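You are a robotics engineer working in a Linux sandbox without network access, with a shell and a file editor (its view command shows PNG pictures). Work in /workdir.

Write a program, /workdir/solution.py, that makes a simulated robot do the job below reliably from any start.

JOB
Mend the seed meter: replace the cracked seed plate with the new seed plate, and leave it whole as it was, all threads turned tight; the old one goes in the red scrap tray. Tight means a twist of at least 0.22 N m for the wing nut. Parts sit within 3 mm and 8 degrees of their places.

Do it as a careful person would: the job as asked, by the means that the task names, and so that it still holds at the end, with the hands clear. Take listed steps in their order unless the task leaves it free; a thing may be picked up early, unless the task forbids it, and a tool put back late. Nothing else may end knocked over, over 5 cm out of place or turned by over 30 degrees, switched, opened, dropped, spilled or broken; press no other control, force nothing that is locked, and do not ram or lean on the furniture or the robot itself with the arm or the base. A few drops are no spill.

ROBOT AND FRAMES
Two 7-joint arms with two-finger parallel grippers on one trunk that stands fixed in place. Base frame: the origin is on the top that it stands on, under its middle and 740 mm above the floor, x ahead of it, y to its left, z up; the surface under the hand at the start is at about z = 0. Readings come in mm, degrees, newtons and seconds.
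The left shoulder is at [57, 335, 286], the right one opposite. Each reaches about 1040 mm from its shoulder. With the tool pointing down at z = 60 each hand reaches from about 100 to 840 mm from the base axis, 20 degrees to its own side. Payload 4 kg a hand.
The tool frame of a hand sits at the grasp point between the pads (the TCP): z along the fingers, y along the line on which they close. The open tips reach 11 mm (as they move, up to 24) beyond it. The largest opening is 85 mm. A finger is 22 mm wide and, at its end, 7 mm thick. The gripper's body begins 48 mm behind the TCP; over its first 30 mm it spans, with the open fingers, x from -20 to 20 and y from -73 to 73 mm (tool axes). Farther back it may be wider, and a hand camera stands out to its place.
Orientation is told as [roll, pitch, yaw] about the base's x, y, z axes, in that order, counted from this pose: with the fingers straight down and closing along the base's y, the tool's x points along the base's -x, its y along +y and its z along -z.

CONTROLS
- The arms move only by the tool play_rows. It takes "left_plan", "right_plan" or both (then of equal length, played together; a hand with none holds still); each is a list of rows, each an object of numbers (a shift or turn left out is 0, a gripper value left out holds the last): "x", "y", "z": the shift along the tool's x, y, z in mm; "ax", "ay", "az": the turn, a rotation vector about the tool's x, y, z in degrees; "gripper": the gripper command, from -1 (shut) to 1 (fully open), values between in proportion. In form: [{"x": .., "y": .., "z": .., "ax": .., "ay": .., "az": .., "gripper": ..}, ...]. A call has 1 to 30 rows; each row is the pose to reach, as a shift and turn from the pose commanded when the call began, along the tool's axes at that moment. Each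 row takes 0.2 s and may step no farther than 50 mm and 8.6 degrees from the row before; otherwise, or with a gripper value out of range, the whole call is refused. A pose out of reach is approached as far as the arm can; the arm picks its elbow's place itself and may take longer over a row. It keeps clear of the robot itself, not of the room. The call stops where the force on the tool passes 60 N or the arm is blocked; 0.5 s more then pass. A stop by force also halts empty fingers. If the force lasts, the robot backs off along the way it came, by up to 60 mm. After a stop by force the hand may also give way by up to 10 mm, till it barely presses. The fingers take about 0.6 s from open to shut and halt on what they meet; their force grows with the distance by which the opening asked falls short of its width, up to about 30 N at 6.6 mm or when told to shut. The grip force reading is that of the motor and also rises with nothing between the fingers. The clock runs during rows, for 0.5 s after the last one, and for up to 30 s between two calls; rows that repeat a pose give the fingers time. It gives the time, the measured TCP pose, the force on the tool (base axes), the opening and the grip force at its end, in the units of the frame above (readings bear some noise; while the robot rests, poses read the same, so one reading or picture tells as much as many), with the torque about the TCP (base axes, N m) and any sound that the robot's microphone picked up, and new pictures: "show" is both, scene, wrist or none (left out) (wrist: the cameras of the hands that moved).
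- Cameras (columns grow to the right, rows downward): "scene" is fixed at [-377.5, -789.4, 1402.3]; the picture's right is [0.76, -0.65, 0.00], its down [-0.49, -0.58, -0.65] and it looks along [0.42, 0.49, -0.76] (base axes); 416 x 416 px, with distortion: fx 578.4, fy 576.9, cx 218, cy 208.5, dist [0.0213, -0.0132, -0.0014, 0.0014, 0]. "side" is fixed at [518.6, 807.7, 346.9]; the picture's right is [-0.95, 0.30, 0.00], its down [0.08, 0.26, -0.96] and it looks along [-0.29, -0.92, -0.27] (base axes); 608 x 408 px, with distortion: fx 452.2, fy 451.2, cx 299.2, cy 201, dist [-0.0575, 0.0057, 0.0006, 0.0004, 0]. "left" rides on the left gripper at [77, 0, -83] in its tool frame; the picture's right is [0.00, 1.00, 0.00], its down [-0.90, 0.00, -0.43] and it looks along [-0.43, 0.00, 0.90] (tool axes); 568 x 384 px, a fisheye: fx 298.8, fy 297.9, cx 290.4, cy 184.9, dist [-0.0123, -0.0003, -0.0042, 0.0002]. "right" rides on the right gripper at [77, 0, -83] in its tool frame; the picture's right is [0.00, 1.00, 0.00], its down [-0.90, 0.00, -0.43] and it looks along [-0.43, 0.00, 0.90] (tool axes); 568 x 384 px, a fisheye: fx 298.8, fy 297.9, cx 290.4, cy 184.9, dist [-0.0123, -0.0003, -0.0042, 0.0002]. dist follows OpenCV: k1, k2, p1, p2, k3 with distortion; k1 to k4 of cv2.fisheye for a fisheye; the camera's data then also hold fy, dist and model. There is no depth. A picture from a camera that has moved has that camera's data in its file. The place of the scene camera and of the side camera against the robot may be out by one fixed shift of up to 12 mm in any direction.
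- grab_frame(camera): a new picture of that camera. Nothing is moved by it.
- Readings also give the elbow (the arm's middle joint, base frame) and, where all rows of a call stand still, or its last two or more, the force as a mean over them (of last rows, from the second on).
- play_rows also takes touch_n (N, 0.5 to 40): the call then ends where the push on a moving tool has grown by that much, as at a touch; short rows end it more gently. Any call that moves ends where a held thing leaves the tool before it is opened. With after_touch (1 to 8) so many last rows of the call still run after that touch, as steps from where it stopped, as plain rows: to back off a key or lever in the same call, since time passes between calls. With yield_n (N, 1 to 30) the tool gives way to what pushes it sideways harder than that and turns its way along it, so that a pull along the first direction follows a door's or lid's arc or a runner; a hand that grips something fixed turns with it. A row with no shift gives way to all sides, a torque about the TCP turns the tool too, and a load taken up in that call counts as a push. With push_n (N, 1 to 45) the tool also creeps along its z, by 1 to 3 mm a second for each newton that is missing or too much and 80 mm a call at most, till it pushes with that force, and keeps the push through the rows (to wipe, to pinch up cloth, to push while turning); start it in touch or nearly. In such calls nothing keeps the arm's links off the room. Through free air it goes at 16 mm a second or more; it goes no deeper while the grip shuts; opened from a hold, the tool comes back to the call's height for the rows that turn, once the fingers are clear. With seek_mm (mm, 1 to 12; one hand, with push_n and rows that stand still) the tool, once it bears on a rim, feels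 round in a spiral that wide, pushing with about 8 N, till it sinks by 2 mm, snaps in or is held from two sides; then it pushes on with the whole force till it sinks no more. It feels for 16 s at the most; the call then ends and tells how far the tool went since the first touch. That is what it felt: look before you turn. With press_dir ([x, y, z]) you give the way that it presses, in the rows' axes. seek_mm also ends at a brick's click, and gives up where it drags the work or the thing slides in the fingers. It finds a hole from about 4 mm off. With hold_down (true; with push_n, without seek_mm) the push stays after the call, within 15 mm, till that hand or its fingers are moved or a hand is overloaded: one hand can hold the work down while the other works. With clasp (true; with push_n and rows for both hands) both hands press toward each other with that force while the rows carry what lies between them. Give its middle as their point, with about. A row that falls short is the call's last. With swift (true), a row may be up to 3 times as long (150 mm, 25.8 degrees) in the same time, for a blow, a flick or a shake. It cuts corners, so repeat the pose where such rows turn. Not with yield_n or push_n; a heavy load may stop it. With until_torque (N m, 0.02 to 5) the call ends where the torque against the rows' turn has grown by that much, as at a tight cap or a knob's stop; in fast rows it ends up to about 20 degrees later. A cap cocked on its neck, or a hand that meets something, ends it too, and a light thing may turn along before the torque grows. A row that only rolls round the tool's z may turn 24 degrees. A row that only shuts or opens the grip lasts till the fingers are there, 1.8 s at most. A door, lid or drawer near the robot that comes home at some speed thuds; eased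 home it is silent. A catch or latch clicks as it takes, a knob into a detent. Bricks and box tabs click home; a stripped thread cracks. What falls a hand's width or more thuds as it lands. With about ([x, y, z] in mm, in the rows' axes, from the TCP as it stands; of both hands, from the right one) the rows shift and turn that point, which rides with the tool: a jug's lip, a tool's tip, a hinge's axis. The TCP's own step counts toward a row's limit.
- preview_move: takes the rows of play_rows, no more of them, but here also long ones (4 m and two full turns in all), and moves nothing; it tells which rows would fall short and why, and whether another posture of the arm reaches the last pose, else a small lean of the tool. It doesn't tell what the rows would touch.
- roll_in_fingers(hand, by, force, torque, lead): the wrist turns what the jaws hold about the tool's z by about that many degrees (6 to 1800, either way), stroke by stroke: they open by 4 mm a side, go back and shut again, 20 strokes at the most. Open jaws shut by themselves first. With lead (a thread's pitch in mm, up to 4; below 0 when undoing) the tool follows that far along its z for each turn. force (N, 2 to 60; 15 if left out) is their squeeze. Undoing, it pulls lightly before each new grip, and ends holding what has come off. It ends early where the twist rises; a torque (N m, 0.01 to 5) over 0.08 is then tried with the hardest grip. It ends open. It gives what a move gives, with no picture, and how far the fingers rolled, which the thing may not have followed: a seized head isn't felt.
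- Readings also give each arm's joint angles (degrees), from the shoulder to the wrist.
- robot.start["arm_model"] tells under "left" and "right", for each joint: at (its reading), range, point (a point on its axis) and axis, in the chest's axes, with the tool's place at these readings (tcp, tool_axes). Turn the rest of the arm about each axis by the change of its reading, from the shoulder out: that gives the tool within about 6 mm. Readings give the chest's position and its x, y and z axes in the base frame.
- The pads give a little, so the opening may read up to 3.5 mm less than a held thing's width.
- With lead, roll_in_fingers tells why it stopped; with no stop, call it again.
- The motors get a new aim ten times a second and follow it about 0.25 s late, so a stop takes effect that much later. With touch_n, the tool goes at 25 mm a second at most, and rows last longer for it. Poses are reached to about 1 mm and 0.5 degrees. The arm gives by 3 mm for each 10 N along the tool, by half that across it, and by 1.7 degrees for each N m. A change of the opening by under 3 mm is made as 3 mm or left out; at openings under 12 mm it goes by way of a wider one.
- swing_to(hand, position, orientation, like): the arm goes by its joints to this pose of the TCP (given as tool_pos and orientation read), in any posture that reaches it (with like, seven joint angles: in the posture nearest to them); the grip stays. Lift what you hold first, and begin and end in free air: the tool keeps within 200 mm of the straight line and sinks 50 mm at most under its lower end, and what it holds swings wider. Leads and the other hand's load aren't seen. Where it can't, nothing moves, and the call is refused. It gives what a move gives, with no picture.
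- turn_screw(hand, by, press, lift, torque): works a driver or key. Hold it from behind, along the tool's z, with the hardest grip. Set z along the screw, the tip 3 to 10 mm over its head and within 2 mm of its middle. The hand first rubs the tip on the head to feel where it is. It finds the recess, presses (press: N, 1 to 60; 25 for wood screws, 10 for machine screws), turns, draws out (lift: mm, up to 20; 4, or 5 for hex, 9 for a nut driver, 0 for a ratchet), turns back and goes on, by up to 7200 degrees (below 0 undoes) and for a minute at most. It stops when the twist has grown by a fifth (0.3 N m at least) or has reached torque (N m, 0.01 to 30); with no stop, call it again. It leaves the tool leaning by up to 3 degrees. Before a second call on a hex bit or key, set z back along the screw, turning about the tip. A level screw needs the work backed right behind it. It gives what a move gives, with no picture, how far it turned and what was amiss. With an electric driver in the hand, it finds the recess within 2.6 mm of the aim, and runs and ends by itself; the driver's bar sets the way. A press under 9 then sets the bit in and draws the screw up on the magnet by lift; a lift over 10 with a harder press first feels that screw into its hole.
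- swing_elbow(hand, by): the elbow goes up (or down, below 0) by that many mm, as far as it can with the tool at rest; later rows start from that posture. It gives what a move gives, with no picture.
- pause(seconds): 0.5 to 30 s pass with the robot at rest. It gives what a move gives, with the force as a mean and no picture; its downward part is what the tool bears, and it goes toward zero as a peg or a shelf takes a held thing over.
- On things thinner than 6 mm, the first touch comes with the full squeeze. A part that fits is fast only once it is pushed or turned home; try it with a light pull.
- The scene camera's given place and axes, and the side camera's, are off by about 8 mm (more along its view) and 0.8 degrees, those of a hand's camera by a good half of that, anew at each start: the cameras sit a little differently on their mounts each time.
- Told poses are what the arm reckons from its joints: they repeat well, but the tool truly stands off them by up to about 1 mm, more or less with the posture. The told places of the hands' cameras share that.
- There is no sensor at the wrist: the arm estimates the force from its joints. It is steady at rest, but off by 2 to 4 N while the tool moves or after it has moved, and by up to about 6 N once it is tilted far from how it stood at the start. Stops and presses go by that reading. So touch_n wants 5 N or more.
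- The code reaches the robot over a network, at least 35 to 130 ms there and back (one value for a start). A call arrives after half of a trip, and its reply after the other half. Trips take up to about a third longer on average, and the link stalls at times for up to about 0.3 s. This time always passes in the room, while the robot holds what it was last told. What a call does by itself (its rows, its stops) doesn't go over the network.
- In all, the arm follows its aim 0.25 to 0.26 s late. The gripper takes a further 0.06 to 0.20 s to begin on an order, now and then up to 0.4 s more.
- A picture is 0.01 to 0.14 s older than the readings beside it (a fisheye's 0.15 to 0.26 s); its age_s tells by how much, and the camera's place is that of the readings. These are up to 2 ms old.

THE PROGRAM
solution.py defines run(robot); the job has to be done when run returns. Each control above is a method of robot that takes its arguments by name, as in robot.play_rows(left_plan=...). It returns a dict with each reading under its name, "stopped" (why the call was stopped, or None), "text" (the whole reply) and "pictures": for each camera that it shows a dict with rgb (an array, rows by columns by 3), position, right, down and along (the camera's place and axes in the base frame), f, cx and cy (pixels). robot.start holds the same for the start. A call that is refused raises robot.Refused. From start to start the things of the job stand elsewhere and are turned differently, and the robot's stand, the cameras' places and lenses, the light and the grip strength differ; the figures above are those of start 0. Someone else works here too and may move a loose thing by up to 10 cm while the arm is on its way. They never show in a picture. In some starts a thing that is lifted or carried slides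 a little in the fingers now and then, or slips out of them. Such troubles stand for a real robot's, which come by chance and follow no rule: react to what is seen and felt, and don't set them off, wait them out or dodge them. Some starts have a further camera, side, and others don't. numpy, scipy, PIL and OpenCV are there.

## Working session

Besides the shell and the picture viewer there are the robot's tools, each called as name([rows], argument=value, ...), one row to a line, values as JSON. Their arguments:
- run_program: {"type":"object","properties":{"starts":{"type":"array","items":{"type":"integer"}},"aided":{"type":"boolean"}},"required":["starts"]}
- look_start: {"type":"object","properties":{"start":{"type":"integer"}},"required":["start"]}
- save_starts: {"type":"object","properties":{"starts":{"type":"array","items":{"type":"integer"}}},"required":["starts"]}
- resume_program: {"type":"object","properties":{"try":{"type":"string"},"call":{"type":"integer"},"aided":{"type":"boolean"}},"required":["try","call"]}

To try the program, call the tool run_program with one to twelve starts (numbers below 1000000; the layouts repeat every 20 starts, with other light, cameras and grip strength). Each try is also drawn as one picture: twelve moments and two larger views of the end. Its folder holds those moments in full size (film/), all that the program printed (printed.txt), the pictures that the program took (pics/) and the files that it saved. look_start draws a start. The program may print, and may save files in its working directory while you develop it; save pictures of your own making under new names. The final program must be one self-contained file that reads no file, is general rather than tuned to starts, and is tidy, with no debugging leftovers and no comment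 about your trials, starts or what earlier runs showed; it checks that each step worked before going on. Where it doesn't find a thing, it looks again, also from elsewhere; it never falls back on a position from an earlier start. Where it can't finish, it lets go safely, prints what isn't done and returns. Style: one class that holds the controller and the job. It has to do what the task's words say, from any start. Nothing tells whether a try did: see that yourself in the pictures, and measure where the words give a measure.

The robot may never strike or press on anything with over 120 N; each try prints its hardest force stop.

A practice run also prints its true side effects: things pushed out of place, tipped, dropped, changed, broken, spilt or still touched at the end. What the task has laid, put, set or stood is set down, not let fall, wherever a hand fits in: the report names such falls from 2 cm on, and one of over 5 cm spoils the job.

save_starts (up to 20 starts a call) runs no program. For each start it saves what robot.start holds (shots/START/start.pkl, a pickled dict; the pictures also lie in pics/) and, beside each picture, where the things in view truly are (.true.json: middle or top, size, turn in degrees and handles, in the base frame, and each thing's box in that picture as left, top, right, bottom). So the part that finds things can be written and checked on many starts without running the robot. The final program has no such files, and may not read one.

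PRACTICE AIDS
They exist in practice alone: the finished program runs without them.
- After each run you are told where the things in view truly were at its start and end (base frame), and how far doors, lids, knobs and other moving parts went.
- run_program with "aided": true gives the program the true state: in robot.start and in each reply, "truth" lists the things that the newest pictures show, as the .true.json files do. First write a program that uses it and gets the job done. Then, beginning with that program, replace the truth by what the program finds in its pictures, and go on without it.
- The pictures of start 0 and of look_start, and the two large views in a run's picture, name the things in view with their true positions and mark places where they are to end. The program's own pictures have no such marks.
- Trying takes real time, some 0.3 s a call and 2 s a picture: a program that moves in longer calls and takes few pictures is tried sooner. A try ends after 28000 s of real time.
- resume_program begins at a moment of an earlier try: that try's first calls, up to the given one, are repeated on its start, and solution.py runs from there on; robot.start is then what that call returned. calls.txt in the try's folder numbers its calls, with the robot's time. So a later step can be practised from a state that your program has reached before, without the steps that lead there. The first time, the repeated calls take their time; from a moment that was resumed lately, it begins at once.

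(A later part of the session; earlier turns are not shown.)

```bash
cd /workdir; sed -n 451,890p src/d_job.py
```

```text
        if depth > 3 and self.places['nut'][2, 3] > self.seat('nut')[2, 3] + 3:
            self.take_off('nut')
            raise RuntimeError('the wing nut bound before it was down')

    # ------------------------------------------------------------ choosing a grip and a goal

    def plan(self, name, goals):
        """The hand and the grip, if any, that give the easiest reach and the most room, here and at the goal."""
        self.map_room(name)
        item, place, options = THINGS[name], self.places[name], []
        for (pick, width, cost), room in itertools.product(grips_on(item, place), (FINGER_ROOM, TIGHT_ROOM)):
            lift = max(0.0, self.overlaps(pick, width, room)[0] + 0.5)
            if lift > 7.5:
                continue
            pick = shift(z=lift) @ pick
            hold = inverse(pick) @ place
            cost += (lift ** 2 + lean_of(pick) / 2 + self.crowding(pick, width, room) + 2 * (FINGER_ROOM - room)
                     + abs(wrapped(heading_of(pick) - heading_of(self.tool()))) / 30)
            least = tilt_cost(item, tilt_of(tool_pose((0, 0, 0), 0, righting_pitch(hold)) @ hold))
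            options += [SimpleNamespace(hand=hand, pick=pick, width=width, room=room, hold=hold, least=least,
                                        cost=cost + self.strain(hand, pick) + self.hand_cost(hand))
                        for hand in self.arms]
        best, lowest = None, np.inf
        for option in sorted(options, key=lambda option: option.cost + option.least)[:60]:
            if option.cost + option.least < lowest:
                cost = option.cost + self.best_goal(name, goals, option, lowest - option.cost).cost
                if cost < lowest:
                    best, lowest = option, cost
        if best and tilt_of(place) > 60:
            best.pick = shift(z=-2) @ best.pick     # the tips have to brush the bench to catch a low edge
        return best

    def best_goal(self, name, goals, grip, limit=np.inf):
        """The easiest goal for a part in this grip; failing those, a spot on the bench."""
        offers, detour = (goals(name, grip.hold), 200) if goals else ([], 0)
        if detour < limit:
            offers += [(tool, cost + detour, put)
                       for tool, cost, put in self.parking_goals(name, grip.hold, grip.width)]
        best = SimpleNamespace(cost=limit, tool=None, put=None)
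        for tool, cost, put in sorted(offers, key=lambda offer: offer[1]):
            if cost >= best.cost:
                break
            cost += self.carry_cost(grip.hand, grip.pick, tool)
            if cost < best.cost:
                lifted = [at_height(pose, max(pose[2, 3], CARRY + 24)) for pose in (grip.pick, tool)]
                cost += self.crowding(tool, grip.width) + max(
                    self.crowding(pose, grip.width) for pose in way_between(*lifted, 3)) / 4
            if cost < best.cost:
                best = SimpleNamespace(cost=cost, tool=tool, put=put)
        return best

    def reachable_goal(self, goals):
        """The best goal for the held part; a steep one only if the arm says that it can follow."""
        self.map_room(self.held)
        grip = SimpleNamespace(hand=self.hand, pick=self.tool(), hold=self.hold, width=round(self.width))
        for _ in range(12):
            goal = self.best_goal(self.held, goals, grip)
            if goal.tool is None:
                break
            if lean_of(goal.tool) <= STEEP or self.is_in_reach(
                    [self.raised(straightened(goal.tool)), self.raised(goal.tool), goal.tool]):
                return goal
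            self.failed_poses += [goal.tool] * 3
        raise RuntimeError(f'no place is seen for the {self.held}')

    def hand_cost(self, hand):
        return 25 * (hand != self.hand) + 10 * self.setbacks.count(hand)

    def carry_cost(self, hand, start, end):
        turned = abs(wrapped(heading_of(end) - heading_of(start)))
        if turned > 130 or abs(self.posture(hand, end)[1][6] - self.posture(hand, start)[1][6]) > 130:
            return np.inf
        on_the_way = self.strain(hand, at_height(straightened(end), CRUISE)) if lean_of(end) > STEEP else 0
        return self.strain(hand, end) + on_the_way + turned / 8

    def map_room(self, name=None):
        """Maps what is in the hand's way, other than this part, and where the part could be parked."""
        things = [(THINGS[other].shape, pose) for other, pose in self.places.items() if other != name]
        self.relief = relief_map(things + self.fixtures, self.clutter)
        self.spots = self.free_spots(name) if name else []

    def overlaps(self, tool, width, room=FINGER_ROOM):
        """How deep the hand would be in each layer of the relief."""
        points = carried(tool, hand_points(width, room))
        return (map_values(self.relief, points) - points[:, 2:]).max(axis=0)

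    def crowding(self, tool, width, room=FINGER_ROOM):
        """A cost for how near the hand comes to other things, and for having failed at this pose before."""
        touching, close, near = self.overlaps(tool, width, room).clip(0, 6)
        failures = sum(is_near(at_height(tool, 0), at_height(failed, 0), 12, 12) for failed in self.failed_poses)
        return 100 * touching + 2.5 * close + 1.5 * near + 40 * failures

    # ------------------------------------------------------------ seeing

    def look(self):
        picture = self.call('grab_frame', camera=self.hand)['pictures'][self.hand]
        self.view = mounted(make_view(picture, self.tool(), self.opening()), self.mounts.get(self.hand, np.eye(4)))
        return self.view

    def look_round(self, place, height=210):
        """Three views from above the place, with the camera on different sides."""
        self.travel(self.lookout(place, height), 85, upright_elbow=True)
        views = []
        for roll in (-115, 230, -115):
            self.twist(roll, settle=2)
            views.append(self.look())
        return views

    def wide_views(self):
        arm = self.arms[self.hand]
        for azimuth in (45, 5, 80, -30):
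            self.travel(shift(*arm.shoulder[:2]) @ turn(z=arm.sense * azimuth)
                        @ tool_pose((360, 0, 450), -45 * arm.sense, 20), 85)
            yield self.look()

    def known(self, name):
        """The other things whose places are trusted."""
        return {other: self.load() if other == self.held else pose for other, pose in self.places.items()
                if other != name and (other not in self.lost or other == self.held)}

    def others(self, name):
        return [(THINGS[other].shape, pose) for other, pose in self.known(name).items()]

    def chart(self, views):
        """Maps the bare bench and what stands on it besides the job. Far from that, what is unseen counts as covered."""
        covered = np.all([np.linalg.norm(BENCH_GRID - pose[:3, 3], axis=2) > 220 for pose in self.places.values()], 0)
        for view in views:
            bare, in_sight = bench_map(view, view.masks['bench'])
            self.bare |= bare > 0.5
            covered |= in_sight & ~hidden_cells(view, self.others(None), 14)
        self.clutter = room_map(covered & ~self.bare)

    def note(self, name, match):
        merit, pose = match
        if merit < FAIR_MATCH or (merit < GOOD_MATCH and not (name in PARTS and self.is_seated(name, pose))):
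            return False
        self.places[name] = pose
        self.lost.discard(name)
        return True

    def track(self, views, name):
        """Looks for the thing close to where it should be."""
        item, guess, others = THINGS[name], self.places[name], self.others(name)
        match = best_of(fine_pose(views, item, guess @ twin, (3, 3, 1.5, 1.5, 1.5, 5), others)
                        for twin in item.twins)
        if match[0] < 0.8:
            merit, pose = best_of(poses_about(views, item, carried(guess, item.middle), yaws_of(item, guess),
                                              False, others))
            match = best_of([match, (merit - 0.05, pose)])
        return self.note(name, match)

    def sightings(self, views, name, loose):
        """Points about which the views show the thing's colour: on the bench or, if loose, on anything."""
        item = THINGS[name]
        coats = [(carried(pose, shape.points), colour) for other, pose in self.known(name).items()
                 for shape, colour in THINGS[other].coats]
        if not loose:
            return patches(views, item, coats, item.middle[2:], np.where(self.clutter > 5, 100, -1), 3)
        self.map_room()
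        tops = grown(self.relief[::2, ::2, 0] * (self.clutter > 5), int(item.patch[1] / BENCH_CELL))
        near = np.linalg.norm((BENCH_GRID - views[0].tool[:3, 3])[..., :2], axis=2) < 230
        return patches(views, item, coats, range(8, 100, 8), np.where(near & (self.clutter > 5), tops + 28, -1))

    def locate(self, views, name):
        """Looks for the thing in all of the pictures. One picture will only do for a thing that stands on the bench."""
        item, others, loose = THINGS[name], self.others(name), len(views) > 1

        def best_about(middle, rests):
            return best_of((merit * plausibility(views, item, pose, others + self.fixtures, self.clutter), pose)
                           for merit, pose in poses_about(views, item, middle, rests, loose, others))

        match, middles = (0.0, None), self.sightings(views, name, loose)
        for middle in middles + ([carried(self.seat(name), item.middle)] if loose else []):
            if match[0] < 0.8:
                match = best_of([match, best_about(middle, yaws_of(item, shift()) + (item.tipped if loose else []))])
        if loose and 0 < match[0] < 0.8:
            rests = [turn(*angles) @ at_origin(match[1]) for angles in itertools.product(range(-20, 21, 10), repeat=3)]
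            match = best_of([match, best_about(carried(match[1], item.middle), rests)])
        return self.note(name, match)

    def discover(self, name, views=()):
        """Finds a thing that stands on the bench, in these views or from high above. Gives the view that showed it."""
        for view in itertools.chain(views, self.wide_views()):
            if self.locate([view], name):
                return view
        raise RuntimeError(f'the {name} is nowhere to be seen')

    def find(self, name):
        """Finds a part however it lies: from above its last place, and then from wherever its colour shows."""
        self.lost.add(name)
        sighted = (shift(*middle) for view in self.wide_views() for middle in self.sightings([view], name, False)[:2])
        for place in itertools.chain([self.places[name]], sighted):
            if self.search(name, place):
                if math.dist(self.places[name][:2, 3], self.tool()[:2, 3]) < 110 or self.search(name, self.places[name]):
                    return
        raise RuntimeError(f'the {name} is nowhere to be seen')

    def search(self, name, place):
        """Looks round the place for the part, and for the parked ones that it may have knocked."""
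        views = self.look_round(place)
        near = [other for other in self.known(name) if other in PARTS and not self.is_seated(other)
                and math.dist(self.places[other][:2, 3], self.tool()[:2, 3]) < 170]
        knocked = [other for other in near if not self.track(views, other)]
        self.lost.update([name, *knocked])
        found = self.locate(views, name)
        for other in knocked:
            self.locate(views, other)
        return found

    def track_meter(self, view):
        merit, pose = fine_pose([view], THINGS['meter'], self.places['meter'], (1.5, 1.5, 0.5, 0.02, 0.02, 0.3),
                                self.others('meter'))
        if merit > FAIR_MATCH:
            self.places['meter'] = pose

    def gauge_camera(self):
        """Measures the camera's seat on the hand, and the meter's place, from three sides. Gives these views."""
        meter, first, fits = self.places['meter'], not self.mounts, []
        views = self.look_round(meter, CRUISE)

        def scene(numbers):
            pose = shift(*numbers[6:8]) @ start @ turn(z=numbers[8])
            parts = [(THINGS[name].shape, pose @ THINGS[name].seat) for name in ('old plate', 'brush', 'cone')]
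            parts = parts if first else self.others('meter')
            return [(mounted(view, motion(numbers[:6])), THINGS['meter'].shape, pose, parts) for view in views]

        for yaw in range(0, 360, 90 if first else 360):
            start = shift(*meter[:2, 3]) @ turn(z=yaw_of(meter) + yaw)
            numbers, share = fit_edges(scene, (4, 4, 6, 0.5, 0.5, 0.5, 10, 10, 3), (14, 10, 7, 5, 3, 2, 1.5, 1.5))
            view, _, pose, _ = scene(numbers)[-1]
            brush = fine_pose([view], THINGS['brush'], pose @ THINGS['brush'].seat, RESTING)[0] if first else 0
            fits.append((share + brush, share, motion(numbers[:6]), pose))
        _, share, mount, pose = best_of(fits)
        if share < GOOD_MATCH:
            raise RuntimeError('the pictures of the meter do not agree')
        self.mounts[self.hand], self.places['meter'] = mount, pose
        self.view = mounted(self.view, mount)
        return [mounted(view, mount) for view in views]

    def look_at_load(self):
        """Measures how the held part sits in the fingers now."""
        view, item, others = self.look(), THINGS[self.held], self.others(self.held)
        guess = self.load()
        merit, pose = fine_pose([view], item, guess, (0.3, 0.3, 0.3, 0.3, 0.5, 0.5), others, view.tool, (2, 1.5, 1.5))
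        if merit < 0.8 or not is_near(guess, pose, 0.4, 1):
            leaning = [nudged(guess, (0, 0, 0, 0, angle, 0), view.tool) for angle in range(-30, 31, 5)]
            slides = offset_grid(14, 2, view.tool[:3, 0], view.tool[:3, 2])
            merit, pose = best_of(fine_pose([view], item, start, (3, 1, 3, 1.5, 5, 3), others, view.tool)
                                  for start in [pose, *rough_poses([view], item, leaning, slides, others, 8)])
        if merit > 0.5:
            self.hold = inverse(view.tool) @ pose

    def load(self):
        return self.tool() @ self.hold

    def load_points(self):
        return carried(self.load(), THINGS[self.held].shape.points)

    # ------------------------------------------------------------ the arms

    def arm_sizes(self, hand):
        model = self.state['arm_model'][hand]
        points = np.array(model['point']) + self.state['chest position']
        tcp = np.array(model['tcp']) + self.state['chest position']
        upper, fore, wrist = np.linalg.norm(np.diff([points[1], points[3], points[5], tcp], axis=0), axis=1)
        return SimpleNamespace(shoulder=np.r_[points[0, :2], points[1, 2]], upper=upper, fore=fore, wrist=wrist,
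                               sense=float(np.sign(model['axis'][0][2])))

    def posture(self, hand, pose):
        """The wrist's distance from the shoulder, and roughly the joint angles with the elbow up."""
        arm = self.arms[hand]
        x, y, z = pose[:3, 3] - arm.wrist * pose[:3, 2] - arm.shoulder
        distance, azimuth = math.hypot(x, y, z), math.atan2(y, x)
        span = min(max(distance, 200), arm.upper + arm.fore - 1)
        bend = math.acos((span ** 2 - arm.upper ** 2 - arm.fore ** 2) / (2 * arm.upper * arm.fore))
        lean = math.acos(z / distance) - math.acos((arm.upper ** 2 + span ** 2 - arm.fore ** 2) / (2 * arm.upper * span))
        outward = pose[0, 2] * math.cos(azimuth) + pose[1, 2] * math.sin(azimuth)
        flex = math.acos(min(1.0, outward * math.sin(lean + bend) + pose[2, 2] * math.cos(lean + bend)))
        roll = math.radians(wrapped(heading_of(pose) - math.degrees(azimuth) - 180))
        return distance, [math.degrees(angle) for angle in (arm.sense * azimuth, lean, 0, bend, 0, flex, arm.sense * roll)]

    def strain(self, hand, pose):
        """A cost for working at this pose and up to cruising height; infinite where the arm cannot."""
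        near, joints = self.posture(hand, pose)
        far = self.posture(hand, at_height(pose, max(pose[2, 3], CRUISE)))[0]
        if min(near, far) < 255 or max(near, far) > 724 or joints[5] > 110 or abs(joints[6]) > 160:
            return np.inf
        return max(0, 285 - near) + max(0, far - 690) / 1.5 + max(0, abs(joints[6]) - 125) / 3

    def free_yaw(self, hand, place):
        """The tool's yaw over this place at which the wrist is in the middle of its range."""
        x, y, _ = place[:3, 3] - self.arms[hand].shoulder
        return math.degrees(math.atan2(y, x)) + 180

    def over(self, place, nearest, farthest, height, yaw):
        """A tool pose at this height, as near above the place as the arm's reach allows."""
        shoulder = self.arms[self.hand].shoulder[:2]
        reach = place[:2, 3] - shoulder
        return tool_pose((*(shoulder + unit(reach) * np.clip(np.linalg.norm(reach), nearest, farthest)), height), yaw)

    def lookout(self, place, height):
        """A pose above the place, or as much nearer the meter as the hand needs to turn round freely."""
        self.map_room()
        for share in np.linspace(0, 1, 11):
            spot = shift(*((1 - share) * place[:2, 3] + share * self.places['meter'][:2, 3]))
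            pose = self.over(spot, 240, 640, height, self.free_yaw(self.hand, spot))
            if all(self.overlaps(pose @ turn(z=roll), 63)[2] < -15 for roll in range(-120, 121, 30)):
                break
        return pose

    def aloft(self, pose):
        """A pose high up, at an easy reach toward this one and clear of the trunk."""
        pose = self.over(pose, 350, 350, HIGH, heading_of(pose))
        return shift(x=max(0, 140 - pose[0, 3]) * (abs(pose[1, 3]) < 170)) @ pose

    def parked(self):
        arm = self.arms[self.hand]
        return shift(*arm.shoulder[:2]) @ turn(z=-85 * arm.sense) @ tool_pose((300, 0, HIGH), 180 - 90 * arm.sense)

    def use(self, hand):
        if hand != self.hand:
            self.rise()
            self.move(self.aloft(self.tool()))
            self.swing(self.parked())
            self.hand = hand
        if hand not in self.mounts:
            self.gauge_camera()

    def rise(self):
        if self.tool()[2, 3] < CRUISE - 5:
            self.move(at_height(self.tool(), CRUISE))
        if lean_of(self.tool()) > STEEP:
            self.move(straightened(self.tool()))

    def travel(self, goal, opening, upright_elbow=False):
        """Takes the empty hand to the goal, clear of everything, and lets it come to rest."""
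        above = at_height(goal, max(goal[2, 3], CRUISE))
        if upright_elbow or not is_near(at_height(self.tool(), 0), at_height(goal, 0), 12, 12):
            self.rise()
            joints, wanted = self.reading('joint angles'), self.posture(self.hand, above)[1]
            twisted = abs(joints[2]) > (10 if upright_elbow else 40) or abs(joints[6] - wanted[6]) > 70
            if self.tool()[2, 3] > HIGH - 20:
                self.swing(goal if goal[2, 3] > HIGH else self.aloft(goal))
            elif goal[2, 3] > HIGH or not self.is_straight_way(self.tool(), above) or twisted and (
                    abs(joints[2]) > 60 or math.dist(self.tool()[:2, 3], goal[:2, 3]) > 120):
                self.move(self.aloft(self.tool()))
                self.swing(goal if goal[2, 3] > HIGH else self.aloft(goal))
            elif twisted:
                self.swing(above)
            if goal[2, 3] < above[2, 3] and not is_near(self.tool(), above, 4, 4):
                self.move(above, opening=opening)
        self.move(goal, opening=opening, settle=2)

    def is_straight_way(self, start, end):
        self.map_room()
        return all(np.isfinite(self.strain(self.hand, pose)) and self.overlaps(pose, 63)[1] < 0
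                   for pose in way_between(start, end, 7))

    # ------------------------------------------------------------ the controls

    def call(self, control, **arguments):
        if self.state['time_s'] > self.deadline:
            raise TimeoutError('the time is up')
        try:
            reply = getattr(self.robot, control)(**arguments)
        except self.robot.Refused as refusal:
            raise RuntimeError(f'{control} was refused: {refusal}') from None
        self.state.update(reply)
        if self.held and (self.opening() < self.width - 8 or 'left the tool' in (reply.get('stopped') or '')):
            name, self.held = self.held, None
            self.places[name] = self.load()
            self.fallen.add(name)
            raise RuntimeError(f'the {name} slipped out of the fingers')
        return reply

    def reading(self, name):
        return np.array(self.state[f'{self.hand}_{name}'], float)

    def opening(self):
        return float(self.reading('gripper_width'))

    def tool(self):
        pose = shift(*self.reading('tool_pos'))
        pose[:3, :3] = Rotation.from_euler('xyz', self.reading('orientation'), degrees=True).as_matrix()
        return pose @ turn(y=180)

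    def rows(self, steps, opening=None):
        """The hand's plan for steps that are each a shift and a rotation vector."""
        rows = [dict(zip(('x', 'y', 'z', 'ax', 'ay', 'az'), map(float, step))) for step in steps]
        if opening is not None:
            rows[0]['gripper'] = float(np.clip(opening / 42.5 - 1, -1, 1))
        return {f'{self.hand}_plan': rows}

    def play(self, steps, opening=None, **options):
        """Plays the steps, and tells whether they were stopped."""
        return bool(self.call('play_rows', **self.rows(steps, opening), **options)['stopped'])

    def is_in_reach(self, poses):
        steps = [between(self.tool(), pose) for pose in poses]
        return 'every row is in reach' in self.call('preview_move', **self.rows(steps))['text']

    def grip(self, opening):
        self.play([np.zeros(6)] * 2, opening)

    def twist(self, angle, rise=0.0, opening=None, pull=0.0, settle=0, **options):
        """Sets the fingers, takes up the pull, then rolls the tool clockwise about its axis while it rises."""
        count = math.ceil(abs(angle) / 22.6)
        shares = np.minimum(np.arange(0 if pull else 1, count + settle + 1) / count, 1)
        steps = [[0, 0, -pull - rise * share, 0, 0, angle * share] for share in shares]
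        return self.play([np.zeros(6)] * (opening is not None) + steps, opening, **options)

    def move(self, goal, pace=45.0, settle=0, opening=None, **options):
        """Goes straight to the goal by rows of pace mm. A touch, if asked for, ends it early."""
        for _ in range(4):
            step = between(self.tool(), goal)
            count = max(1, math.ceil(np.linalg.norm(step[:3]) / pace), math.ceil(np.linalg.norm(step[3:]) / 8))
            shares = np.minimum(np.arange(1, count + settle + 1) / count, 1)[:30]
            stopped = self.play(shares[:, None] * step, opening, **options)
            if (stopped and 'touch_n' in options) or (shares[-1] == 1 and is_near(self.tool(), goal, 6, 4)):
                return
            if stopped:
                break
        self.failed_poses.append(goal)
        raise RuntimeError(f'the {self.hand} hand did not get where it was sent')

    def swing(self, goal):
        """Goes by the joints to the goal, with the elbow up."""
        angles = Rotation.from_matrix((goal @ turn(y=180))[:3, :3]).as_euler('xyz', degrees=True)
        self.call('swing_to', hand=self.hand, position=goal[:3, 3].tolist(), orientation=angles.tolist(),
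                  like=self.posture(self.hand, goal)[1])


def run(robot):
    SeedMeterJob(robot).run()
```

```bash
cd /workdir; cat dev/harness.py; head -70 runs/021_start22/log.txt | cut -c1-220; ls runs/021_start22 | head -50; cat dev/frun.sh dev/off.py dev/lib.py dev/show.py
```

```text
# ---- development harness
import pickle, time, traceback, sys
TN = {'nut': 'wing nut', 'cone': 'hub cone', 'brush': 'cut-off brush', 'new plate': 'seed plate', 'old plate': 'cracked seed plate', 'tray': 'red scrap tray'}
MID = {'nut': (0, 0, 11), 'cone': (0, 0, 10), 'brush': (-12.5, 0, 7), 'tray': (0, 0, 12.5)}
np.set_printoptions(precision=1, suppress=True, linewidth=220)
LOG = open('log.txt', 'w')
_print = print
def print(*a):
    _print(*a); log('##', *a)
def log(*a):
    _print(*a, file=LOG, flush=True)

class Dev(SeedMeterJob):
    count = 0; shots = 0; t0 = time.time(); truth = {}
    def call(self, control, **k):
        self.count += 1
        if self.count > 1500 or time.time() - self.t0 > REAL_LIMIT: raise SystemError('guard')
        who = [f.name for f in traceback.extract_stack()[:-1] if f.name not in ('call', 'play', '<lambda>', 'run', 'persist', '<module>', '_run_code', '_run_module_code', 'run_path', '_run_module_as_main')]
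        held = self.held
        try:
            reply = super().call(control, **k)
        except Exception as e:
            log(self.count, '>'.join(who), 'EXC', e, self.state['text'][:300].replace('\n', ' | ') if held else ''); raise
        T = {t['name']: t for t in reply.get('truth') or [] if 'centre' in t}
        extra = ''
        for n, tn in TN.items():
            if tn in T:
                c = np.array(T[tn]['centre']); old = self.truth.get(tn)
                if n == self.held: extra += f" load-err {carried(self.load(), np.array(MID.get(n, (0, 0, 11.)))) - c} tilt {T[tn]['tilt']}/{tilt_of(self.load()):.0f}"
                elif old and (np.linalg.norm(c - old['centre']) > 1.8 or abs(old['tilt'] - T[tn]['tilt']) > 2): extra += f" MOVED {n} {old['centre']}->{T[tn]['centre']} yaw {T[tn]['yaw']} tilt {T[tn]['tilt']}"
        self.truth.update(T)
        if control == 'preview_move': log(self.count, 'PREVIEW', reply['text'][:260].replace('\n', ' | '))
        elif control != 'grab_frame':
            snd = [x for x in reply['text'].split('\n') if 'sound' in x]
            log(self.count, f"{self.state['time_s']:.1f}", '>'.join(who[-4:]), self.hand[0], self.reading('tool_pos'), self.reading('orientation'), 'w', self.opening(), 'F', self.reading('force'), 'Tz', self.reading('wrist_torque')[2], 'J', self.reading('joint angles').round().astype(int), (reply['stopped'] or '')[:90], *snd, extra)
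        else: self.last_reply = reply; self.extra = '>'.join(who[-4:]) + extra
        return reply
    def look(self):
        v = super().look(); self.shots += 1
        pickle.dump(dict(pic=self.last_reply['pictures'][self.hand], state={}, tool=v.tool, width=self.opening(), mount=self.mounts.get(self.hand, np.eye(4)), truth=self.last_reply.get('truth'),
                         places=dict(self.places), lost=set(self.lost), held=self.held, hold=self.hold, who=self.extra), open(f'p{self.count:03d}.pkl', 'wb'))
        log(self.count, 'LOOK', self.extra)
        return v
    def note(self, name, match):
        t = self.truth.get(TN.get(name))
        if match[1] is not None: log('   note', name, f'{match[0]:.2f}', match[1][:3, 3], f'yaw {yaw_of(match[1]):.1f} tilt {tilt_of(match[1]):.1f}', t and ('err', carried(match[1], np.array(MID.get(name, (0, 0, 11.)))) - t['centre'], t['yaw'], t['tilt']))
        else: log('   note', name, 'none')
        return super().note(name, match)
    def look_at_load(self):
        h = self.hold; super().look_at_load(); d = between(inverse(h), inverse(self.hold)); t = self.truth.get(TN[self.held])
        log('   load', self.held, 'SLID' if np.linalg.norm(self.hold[:3, 3] - h[:3, 3]) > 1.2 or np.linalg.norm(d[3:]) > 2.5 else '', self.hold[:3, 3] - h[:3, 3], -d[3:], 'at', self.load()[:3, 3], f'yaw {yaw_of(self.load()):.1f} tilt {tilt_of(self.load()):.1f}')
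    def track_meter(self, view):
        super().track_meter(view); log('   meter', self.places['meter'][:3, 3], f"{yaw_of(self.places['meter']):.2f}")
    def gauge_camera(self):
        v = super().gauge_camera(); log('   gauge', between(np.eye(4), self.mounts[self.hand]), self.places['meter'][:3, 3], f"{yaw_of(self.places['meter']):.2f}"); return v
    def plan(self, name, goals):
        t = time.process_time(); p = super().plan(name, goals)
        if p is None: log('   plan', name, 'NONE'); return p
        log('   plan', name, p.hand, 'pick', p.pick[:3, 3], round(heading_of(p.pick)), 'pitch', round(math.degrees(math.asin(p.pick[2, 0]))), 'w', p.width, f'cost {p.cost:.0f} cpu {time.process_time() - t:.1f}'); return p
    def reachable_goal(self, goals):
        g = super().reachable_goal(goals); log('   goal', self.held, g.put.__name__, g.tool[:3, 3], round(heading_of(g.tool)), 'pitch', round(math.degrees(math.asin(g.tool[2, 0]))), f'tilt {tilt_of(g.tool @ self.hold):.0f} cost {g.cost:.0f}'); return g
    def proof_torque(self):
        q = super().proof_torque(); print(f'proof {q:.2f}'); return q
    def persist(self, title, step, attempts=12):
        log('==', title, self.state['time_s'], 'call', self.count); pickle.dump({k: v for k, v in vars(self).items() if k not in ('robot', 'state', 'last_reply', 'view', 'relief', 'fixtures')}, open(f's{self.count:03d}.pk', 'wb'))
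        return super().persist(title, step, attempts)

def run(robot):
    job = Dev(robot)
    try: job.run()
    except SystemError: print('GUARD')
    except Exception: print(traceback.format_exc()[-900:])
    print('sim', job.state['time_s'], 'real', round(time.time() - job.t0), 'calls', job.count)
== survey the bench 0.0 call 0
1 0.8 survey>move r [ 402.  -182.9  390.5] [ 0.1 -0.2  0. ] w 85.3 F [ 2.5 -0.7 -1.2] Tz -0.05 J [-16  12 -49  82  10  90 147]  
2 13.4 survey>swing r [  86.2 -628.5  390. ] [0.1 0.1 5.1] w 85.3 F [ 1.4 -1.2 -0.6] Tz -0.14 J [-83  -2   2  93   0  89 -90]  
3 14.6 survey>move l [417.1 144.  390.6] [ 0.  -0.1  0. ] w 85.3 F [-2.3  2.3  0.7] Tz -0.06 J [  2  15 -34  77   8  91 144]  
4 16.6 discover>wide_views>travel>swing l [314.3  75.9 450. ] [ 0.2 19.7  0. ] w 85.3 F [-0.9  2.4  0.1] Tz 0.21 J [ 29  19  -9  61 -10 116 138]  
5 17.7 discover>wide_views>travel>move l [315.5  76.  449.9] [-0.1 20.5 -0.1] w 85.3 F [-1.2  2.   0.9] Tz 0.21 J [ 29  19 -10  61 -11 116 138]  
6 LOOK discover>wide_views>look>look
   note meter 0.49 [292.9  -4.8   0. ] yaw 178.6 tilt 0.0 None
7 22.9 discover>wide_views>travel>swing l [418.6 298.9 450.3] [ 0.  19.9 40. ] w 85.3 F [-1.3  0.9  0.6] Tz 0.02 J [-10  19  -9  61 -10 116 138]  
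8 24.1 discover>wide_views>travel>move l [418.6 298.6 450.3] [ 0.1 19.9 40. ] w 85.3 F [-1.2  1.1  0.8] Tz 0.02 J [-10  19  -9  61 -10 116 138]  
9 LOOK discover>wide_views>look>look
   note meter 0.60 [295.5  -6.8   0. ] yaw 2.2 tilt 0.0 None
10 34.3 gauge_camera>look_round>travel>swing l [260.1  43.2 390.2] [  0.   -0.2 125. ] w 85.3 F [-0.5  0.9  2.4] Tz 0.09 J [52  5 -4 86  0 89  0]  
11 36.5 gauge_camera>look_round>travel>move l [296.2  -7.  169.9] [  0.   0. 125.] w 85.3 F [-1.3  1.4  0.1] Tz -0.09 J [ 54  23  -2 105   1  52  -1]  
12 38.8 gauge_camera>gauge_camera>look_round>twist l [296.3  -7.7 169.6] [   0.2   -0.2 -120.3] w 85.3 F [0.7 0.6 1.7] Tz -0.01 J [104  47  84 107 -49  74 -65]  
13 LOOK gauge_camera>look_round>look>look
14 42.9 gauge_camera>gauge_camera>look_round>twist l [296.5  -7.5 170.3] [-0.3 -0.1 10.1] w 85.3 F [0.9 1.6 1.2] Tz 0.01 J [ 10  61 -93 104  61  86  57]  
15 LOOK gauge_camera>look_round>look>look
16 45.6 gauge_camera>gauge_camera>look_round>twist l [296.4  -7.2 170.1] [  0.1   0.1 124.9] w 85.3 F [-1.7  1.1  1.3] Tz -0.1 J [ 45  24 -13 105   6  52  -6]  
17 LOOK gauge_camera>look_round>look>look
## survey the bench: the pictures of the meter do not agree
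18 47.5 survey>move r [  66.2 -630.4  390. ] [0.1 0.  5.2] w 85.3 F [ 0.6  0.2 -1.1] Tz -0.04 J [-85  -2   4  93   0  89 -86]  
19 48.4 survey>swing r [  86.7 -628.5  389.9] [0.1 0.2 5.2] w 85.3 F [ 1.2  0.1 -1.3] Tz -0.02 J [-83  -2   2  93   0  89 -90]  
20 50.0 survey>move l [307.1 -23.3 389.3] [  0.2   0.2 124.8] w 85.3 F [ 0.2  1.1 -1. ] Tz 0.12 J [ 45  17 -14  72   4  92  -3]  
21 57.9 discover>wide_views>travel>swing l [314.5  75.7 449.9] [ 0.  20.   0.1] w 85.3 F [-1.1  2.3 -0.9] Tz 0.19 J [ 29  19 -10  61 -10 116 138]  
22 59.0 discover>wide_views>travel>move l [314.4  75.7 449.9] [ 0.  20.   0.1] w 85.3 F [-1.   2.1 -0.8] Tz 0.21 J [ 29  19 -10  61 -10 116 138]  
23 LOOK discover>wide_views>look>look
   note meter 0.46 [289.5  -4.2   0. ] yaw -1.8 tilt 0.0 None
24 64.3 discover>wide_views>travel>swing l [419.  299.4 450.4] [-0.1 19.9 40.2] w 85.3 F [-1.7  0.6 -0.9] Tz 0.01 J [-10  18  -8  61 -11 116 139]  
25 65.5 discover>wide_views>travel>move l [418.6 298.2 449.4] [-0.1 19.9 39.7] w 85.3 F [-0.8  0.   0. ] Tz 0.01 J [-10  18  -8  62 -11 116 139]  
26 LOOK discover>wide_views>look>look
   note meter 0.60 [295.   -7.3   0. ] yaw -177.7 tilt 0.0 None
27 76.0 gauge_camera>look_round>travel>swing l [260.3  42.9 390.4] [ -0.1  -0.1 124.7] w 85.3 F [-0.5  0.6  0.5] Tz -0.04 J [49  5 -7 86  1 89  0]  
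28 78.2 gauge_camera>look_round>travel>move l [294.8  -7.7 169.3] [ -0.1  -0.1 124.7] w 85.3 F [-0.7  2.1  0.5] Tz 0.1 J [ 53  23  -3 105   1  52  -1]  
29 80.5 gauge_camera>gauge_camera>look_round>twist l [295.   -7.7 169.8] [   0.    -0.3 -119.9] w 85.3 F [-0.5  2.5  1.2] Tz 0.04 J [104  47  84 107 -49  74 -65]  
30 LOOK gauge_camera>look_round>look>look
31 84.5 gauge_camera>gauge_camera>look_round>twist l [294.9  -7.4 169.9] [-0.2  0.  10. ] w 85.3 F [-1.4  0.4  1.2] Tz 0.01 J [ 10  61 -93 104  61  86  57]  
32 LOOK gauge_camera>look_round>look>look
33 86.9 gauge_camera>gauge_camera>look_round>twist l [294.9  -7.6 170.1] [  0.2   0.  124.9] w 85.3 F [1.8 3.2 1.9] Tz -0.19 J [ 45  24 -13 105   6  52  -6]  
34 LOOK gauge_camera>look_round>look>look
## survey the bench: the pictures of the meter do not agree
35 88.8 survey>move r [  66.2 -630.2  389.8] [0.1 0.  5.2] w 85.3 F [ 1.3  1.4 -1.9] Tz -0.03 J [-84  -2   5  93   0  89 -86]  
36 89.8 survey>swing r [  86.5 -628.3  389.6] [0.1 0.1 5.2] w 85.3 F [ 1.8 -0.9 -1.6] Tz -0.09 J [-82  -2   3  93   0  89 -90]  
37 91.3 survey>move l [305.3 -23.5 389.8] [  0.2   0.2 124.9] w 85.3 F [-0.8  2.1  0.5] Tz -0.04 J [ 45  17 -15  72   4  92  -4]  
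38 99.2 discover>wide_views>travel>swing l [314.8  75.5 449.9] [ 0.2 19.7  0.1] w 85.3 F [-0.3  1.9  0.9] Tz 0.14 J [ 29  19 -10  61 -10 116 138]  
39 100.3 discover>wide_views>travel>move l [314.4  76.2 449.5] [-0.1 20.4  0.1] w 85.3 F [-0.7  1.3  0.7] Tz 0.03 J [ 29  19 -10  61 -11 116 138]  
40 LOOK discover>wide_views>look>look
   note meter 0.50 [293.   -4.5   0. ] yaw 178.8 tilt 0.0 None
41 105.5 discover>wide_views>travel>swing l [418.5 299.4 449.9] [-0.1 20.  40.2] w 85.3 F [-0.2  0.3  1.1] Tz 0.15 J [-10  18  -8  62 -11 116 139]  
42 106.7 discover>wide_views>travel>move l [418.4 298.6 449.9] [ 0.  19.9 40. ] w 85.3 F [-0.2  1.4  0.8] Tz 0.19 J [-10  18  -8  62 -11 116 139]  
43 LOOK discover>wide_views>look>look
   note meter 0.58 [295.5  -7.9   0. ] yaw -177.7 tilt 0.0 None
44 114.2 discover>wide_views>travel>swing l [122.6 -24.3 449.7] [  0.2  20.2 -34.9] w 85.3 F [-1.1  2.5 -0.2] Tz 0.09 J [ 67  19  -5  61 -11 116 139]  
45 115.3 discover>wide_views>travel>move l [122.9 -24.4 450.1] [ -0.2  19.6 -35. ] w 85.3 F [-1.1  1.6  1.2] Tz 0.01 J [ 67  18  -5  62 -11 116 140]  
46 LOOK discover>wide_views>look>look
   note meter 0.56 [288.4  -1.3   0. ] yaw 1.5 tilt 0.0 None
47 124.3 discover>wide_views>travel>swing l [371.6 511.  449.9] [-0.1 20.1 74.8] w 85.3 F [-1.1  0.2  0.3] Tz 0.17 J [-41  18  -1  62 -12 116 141]  
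48 125.5 discover>wide_views>travel>move l [371.4 509.5 450. ] [-0.1 20.1 75.3] w 85.3 F [-0.2  3.8  1.7] Tz 0.08 J [-41  18  -1  62 -12 116 140]  
49 LOOK discover>wide_views>look>look
   note meter 0.07 [271.8 626.3  -0. ] yaw 0.6 tilt 0.0 None
## survey the bench: the meter is nowhere to be seen
50 127.1 survey>move r [  65.9 -630.3  390.2] [0.1 0.  5.1] w 85.3 F [ 1.3  0.2 -1.4] Tz -0.1 J [-84  -2   5  93   0  89 -86]  
51 128.1 survey>swing r [  86.3 -628.3  390. ] [0.1 0.1 5.1] w 85.3 F [ 1.2 -0.3  0.3] Tz -0.05 J [-82  -2   3  93   0  89 -90]  
52 128.8 survey>move l [367.2 490.9 456.5] [-0.1 20.  75.3] w 85.3 F [0.1 0.2 1.1] Tz 0.09 J [-40  16  -2  64 -13 116 138]  
53 132.7 discover>wide_views>travel>swing l [314.7  75.5 450.4] [ 0.3 20.   0. ] w 85.3 F [-0.4  2.5  0.6] Tz 0.13 J [ 29  19 -10  61 -10 116 138]  
54 133.8 discover>wide_views>travel>move l [315.   75.7 450.2] [-0.2 20.2 -0.1] w 85.3 F [-0.1  1.8  0.6] Tz 0.13 J [ 29  19 -10  61 -10 116 138]  
55 LOOK discover>wide_views>look>look
   note meter 0.50 [293.   -4.8   0. ] yaw 179.4 tilt 0.1 None
56 138.9 discover>wide_views>travel>swing l [418.7 299.3 449.6] [-0.3 20.2 39.7] w 85.3 F [-0.2 -1.  -0.4] Tz -0.15 J [-11  19  -9  61 -11 116 139]  
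57 140.0 discover>wide_views>travel>move l [418.8 299.  449.5] [ 0.  19.7 40.2] w 85.3 F [1.1 0.1 1.6] Tz -0.08 J [-10  18  -9  62 -10 115 138]  
calls.txt
film
film.png
log.txt
p006.pkl
p009.pkl
p013.pkl
p015.pkl
p017.pkl
p023.pkl
p026.pkl
p030.pkl
p032.pkl
p034.pkl
p040.pkl
p043.pkl
p046.pkl
p049.pkl
p055.pkl
p058.pkl
p062.pkl
p064.pkl
p066.pkl
p072.pkl
p075.pkl
p079.pkl
p081.pkl
p083.pkl
p089.pkl
p092.pkl
p095.pkl
p099.pkl
p101.pkl
p103.pkl
p105.pkl
p139.pkl
p141.pkl
p150.pkl
p152.pkl
p154.pkl
p157.pkl
p161.pkl
p163.pkl
p173.pkl
p179.pkl
p181.pkl
p183.pkl
p186.pkl
p190.pkl
p198.pkl
export OMP_NUM_THREADS=1 OPENBLAS_NUM_THREADS=1; (timeout 570 python3 dev/f1.py 0 2 "$@" > v/f0.txt 2>&1 &  timeout 570 python3 dev/f1.py 1 2 "$@" > v/f1.txt 2>&1; wait); cat v/f0.txt v/f1.txt | sed 's/np.float64//g; s/012_start//' > v/f.txt
grep -v '^    ' v/f.txt | cut -c1-150; grep '^    ' v/f.txt | sed 's/ plate/plate/' | awk '{m[$2]=m[$2]" "$4} END {for (k in m) print k, m[k]}'
# offline job object from pickled looks
import sys; sys.path.insert(0,'/workdir/dev')
import lib
from lib import *; from dropset import *
exec(source('d_job'),lib.__dict__); SeedMeterJob=lib.SeedMeterJob
import os
class R: start=lib._s
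_charts={}
def job_at(view):
    j=SeedMeterJob(R); d=view.data; folder=os.path.dirname(view.name)
    if folder not in _charts:
        vs=[lview(f) for f in sorted(glob.glob(folder+'/p*.pkl'))[:5]]; j.places=dict(vs[-1].data['places'])
        j.chart([mounted(v,vs[-1].data['mount']) for v in vs[:4]]); _charts[folder]=(j.bare,j.clutter)
    j.bare,j.clutter=_charts[folder]; j.places=dict(d['places']); j.lost=set(d['lost']); j.view=view; j.mounts={'left':d['mount']}
    j.tool=lambda: view.tool
    return j
import pickle,glob,sys,time
def source(*names): return ''.join(open(f'/workdir/src/{n}.py').read() for n in names)
exec(source('a_geometry','b_things','c_vision'),globals())
_s=pickle.load(open('/workdir/shots/0/start.pkl','rb'))
def _tool(st,h):
    T=shift(*st[h+'_tool_pos']); T[:3,:3]=Rotation.from_euler('xyz',st[h+'_orientation'],degrees=True).as_matrix()@np.diag([-1,1,-1.]); return T
CAM=inverse(_tool(_s,'left'))@make_view(_s['pictures']['left'],np.eye(4),85).told
def lview(f,mount=np.eye(4),width=None):
    d=pickle.load(open(f,'rb')); st=d['state']; pic=d['pic']
    if 'tool' in d: T=d['tool']; width=d['width']; mount=d['mount']
    elif 'left_tool_pos' in st:
        h=min(('left','right'),key=lambda h: np.linalg.norm(np.array(st[h+'_tool_pos'])-pic['position'])); T=_tool(st,h); width=st[h+'_gripper_width']
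    else: T=None; width=width or 85
    v=mounted(make_view(pic,T,width),mount); v.raw=pic['rgb']; v.name=f; v.width=width
    if T is None: v.tool=v.told@inverse(CAM)
    v.truth={t['name']:t for t in (d.get('truth') or []) if 'centre' in t}; v.data=d
    return v
def overlay(view,shape,pose,others=(),size=400,pad=10,gamma=.7):
    e,b=seen_edges(view,shape,pose,others); uv=project(view,carried(pose,e[:,:3])); al=project(view,carried(pose,shape.points))
    lo=np.clip(al.min(0)-pad,0,[540,360]).astype(int); hi=np.maximum(np.minimum(al.max(0)+pad,[568,384]).astype(int),lo+20)
    sc=size/max(hi-lo); im=np.ascontiguousarray(view.raw[lo[1]:hi[1],lo[0]:hi[0],::-1]); im=(255*(im/255.)**gamma).astype(np.uint8)
    im=cv2.resize(im,None,fx=sc,fy=sc,interpolation=cv2.INTER_CUBIC)
    for p,k in zip(uv,b): cv2.circle(im,tuple(np.round(((p-lo+.5)*sc-.5)*16).astype(int).tolist()),18,(255,0,255) if k else (255,255,0),-1,cv2.LINE_AA,4)
    cv2.putText(im,getattr(view,'name','')[-26:],(2,12),0,.4,(0,255,255),1)
    return im
def tile(ims,cols,out):
    H=max(i.shape[0] for i in ims);W=max(i.shape[1] for i in ims)
    ims=[cv2.copyMakeBorder(i,0,H-i.shape[0],0,W-i.shape[1],0) for i in ims]
    while len(ims)%cols: ims.append(np.zeros_like(ims[0]))
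    cv2.imwrite(out,np.vstack([np.hstack(ims[i:i+cols]) for i in range(0,len(ims),cols)]))
np.set_printoptions(precision=2,suppress=True,linewidth=200)
# show.py out cols scale try:call ...   raw pictures from harness pickles
import sys, pickle, numpy as np, cv2
out, cols, sc = sys.argv[1], int(sys.argv[2]), float(sys.argv[3]); ims=[]
for a in sys.argv[4:]:
    t,c = a.split(':'); p = pickle.load(open(f'runs/{t}/p{int(c):03d}.pkl','rb'))
    im = cv2.resize(p['pic']['rgb'][:,:,::-1].copy(), None, fx=sc, fy=sc, interpolation=cv2.INTER_CUBIC); cv2.putText(im,a,(5,15),0,0.5,(255,255,255),1); ims.append(im)
while len(ims)%cols: ims.append(ims[0]*0)
cv2.imwrite(out, np.vstack([np.hstack(ims[i:i+cols]) for i in range(0,len(ims),cols)]))
```

```bash
cd /workdir; python3 dev/show.py v/s22.png 3 0.9 021_start22:6 021_start22:9 021_start22:13 021_start22:15 021_start22:17 021_start21:13; grep -h "note meter" runs/02[01]*/log.txt | awk '{print $3}' | sort | tr '\n' ' '; echo; for d in runs/02[01]*; do echo $d $(grep -m3 "note meter" $d/log.txt | awk '{print $3}'); done
```

```text
0.07 0.46 0.49 0.50 0.50 0.50 0.50 0.51 0.56 0.57 0.58 0.58 0.60 0.60 0.60 0.60 0.60 0.61 0.63 0.63 0.65 0.67 0.68 0.68 0.69 0.69 0.70 0.71 0.72 0.72 0.73 0.76 0.79 0.81 0.82 0.84 0.86 0.88 
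runs/020_start0 0.68
runs/020_start13 0.70
runs/020_start15 0.63
runs/020_start17 0.60
runs/020_start2 0.73
runs/020_start3 0.81
runs/020_start5 0.57 0.61
runs/020_start6 0.71
runs/020_start7 0.72
runs/020_start8 0.69
runs/021_start11 0.82
runs/021_start12 0.76
runs/021_start16 0.72
runs/021_start21 0.69
runs/021_start22 0.49 0.60 0.46
runs/021_start23 0.50 0.65
runs/021_start24 0.79
runs/021_start25 0.86
runs/021_start26 0.68
runs/021_start28 0.88
runs/021_start33 0.67
runs/021_start37 0.84Traceback (most recent call last):
  File "/workdir/dev/show.py", line 5, in <module>
    t,c = a.split(':'); p = pickle.load(open(f'runs/{t}/p{int(c):03d}.pkl','rb'))
                                        ~~~~^^^^^^^^^^^^^^^^^^^^^^^^^^^^^^^^^^^^
FileNotFoundError: [Errno 2] No such file or directory: 'runs/021_start21/p013.pkl'
```

View /workdir/v/s22.png

```text
The path /workdir/v/s22.png does not exist. Please provide a valid path.
```

```bash
cd /workdir; python3 dev/show.py v/s22.png 3 0.9 021_start22:6 021_start22:9 021_start22:13 021_start22:15 021_start22:17 021_start28:6
```

```text
(no output)
```

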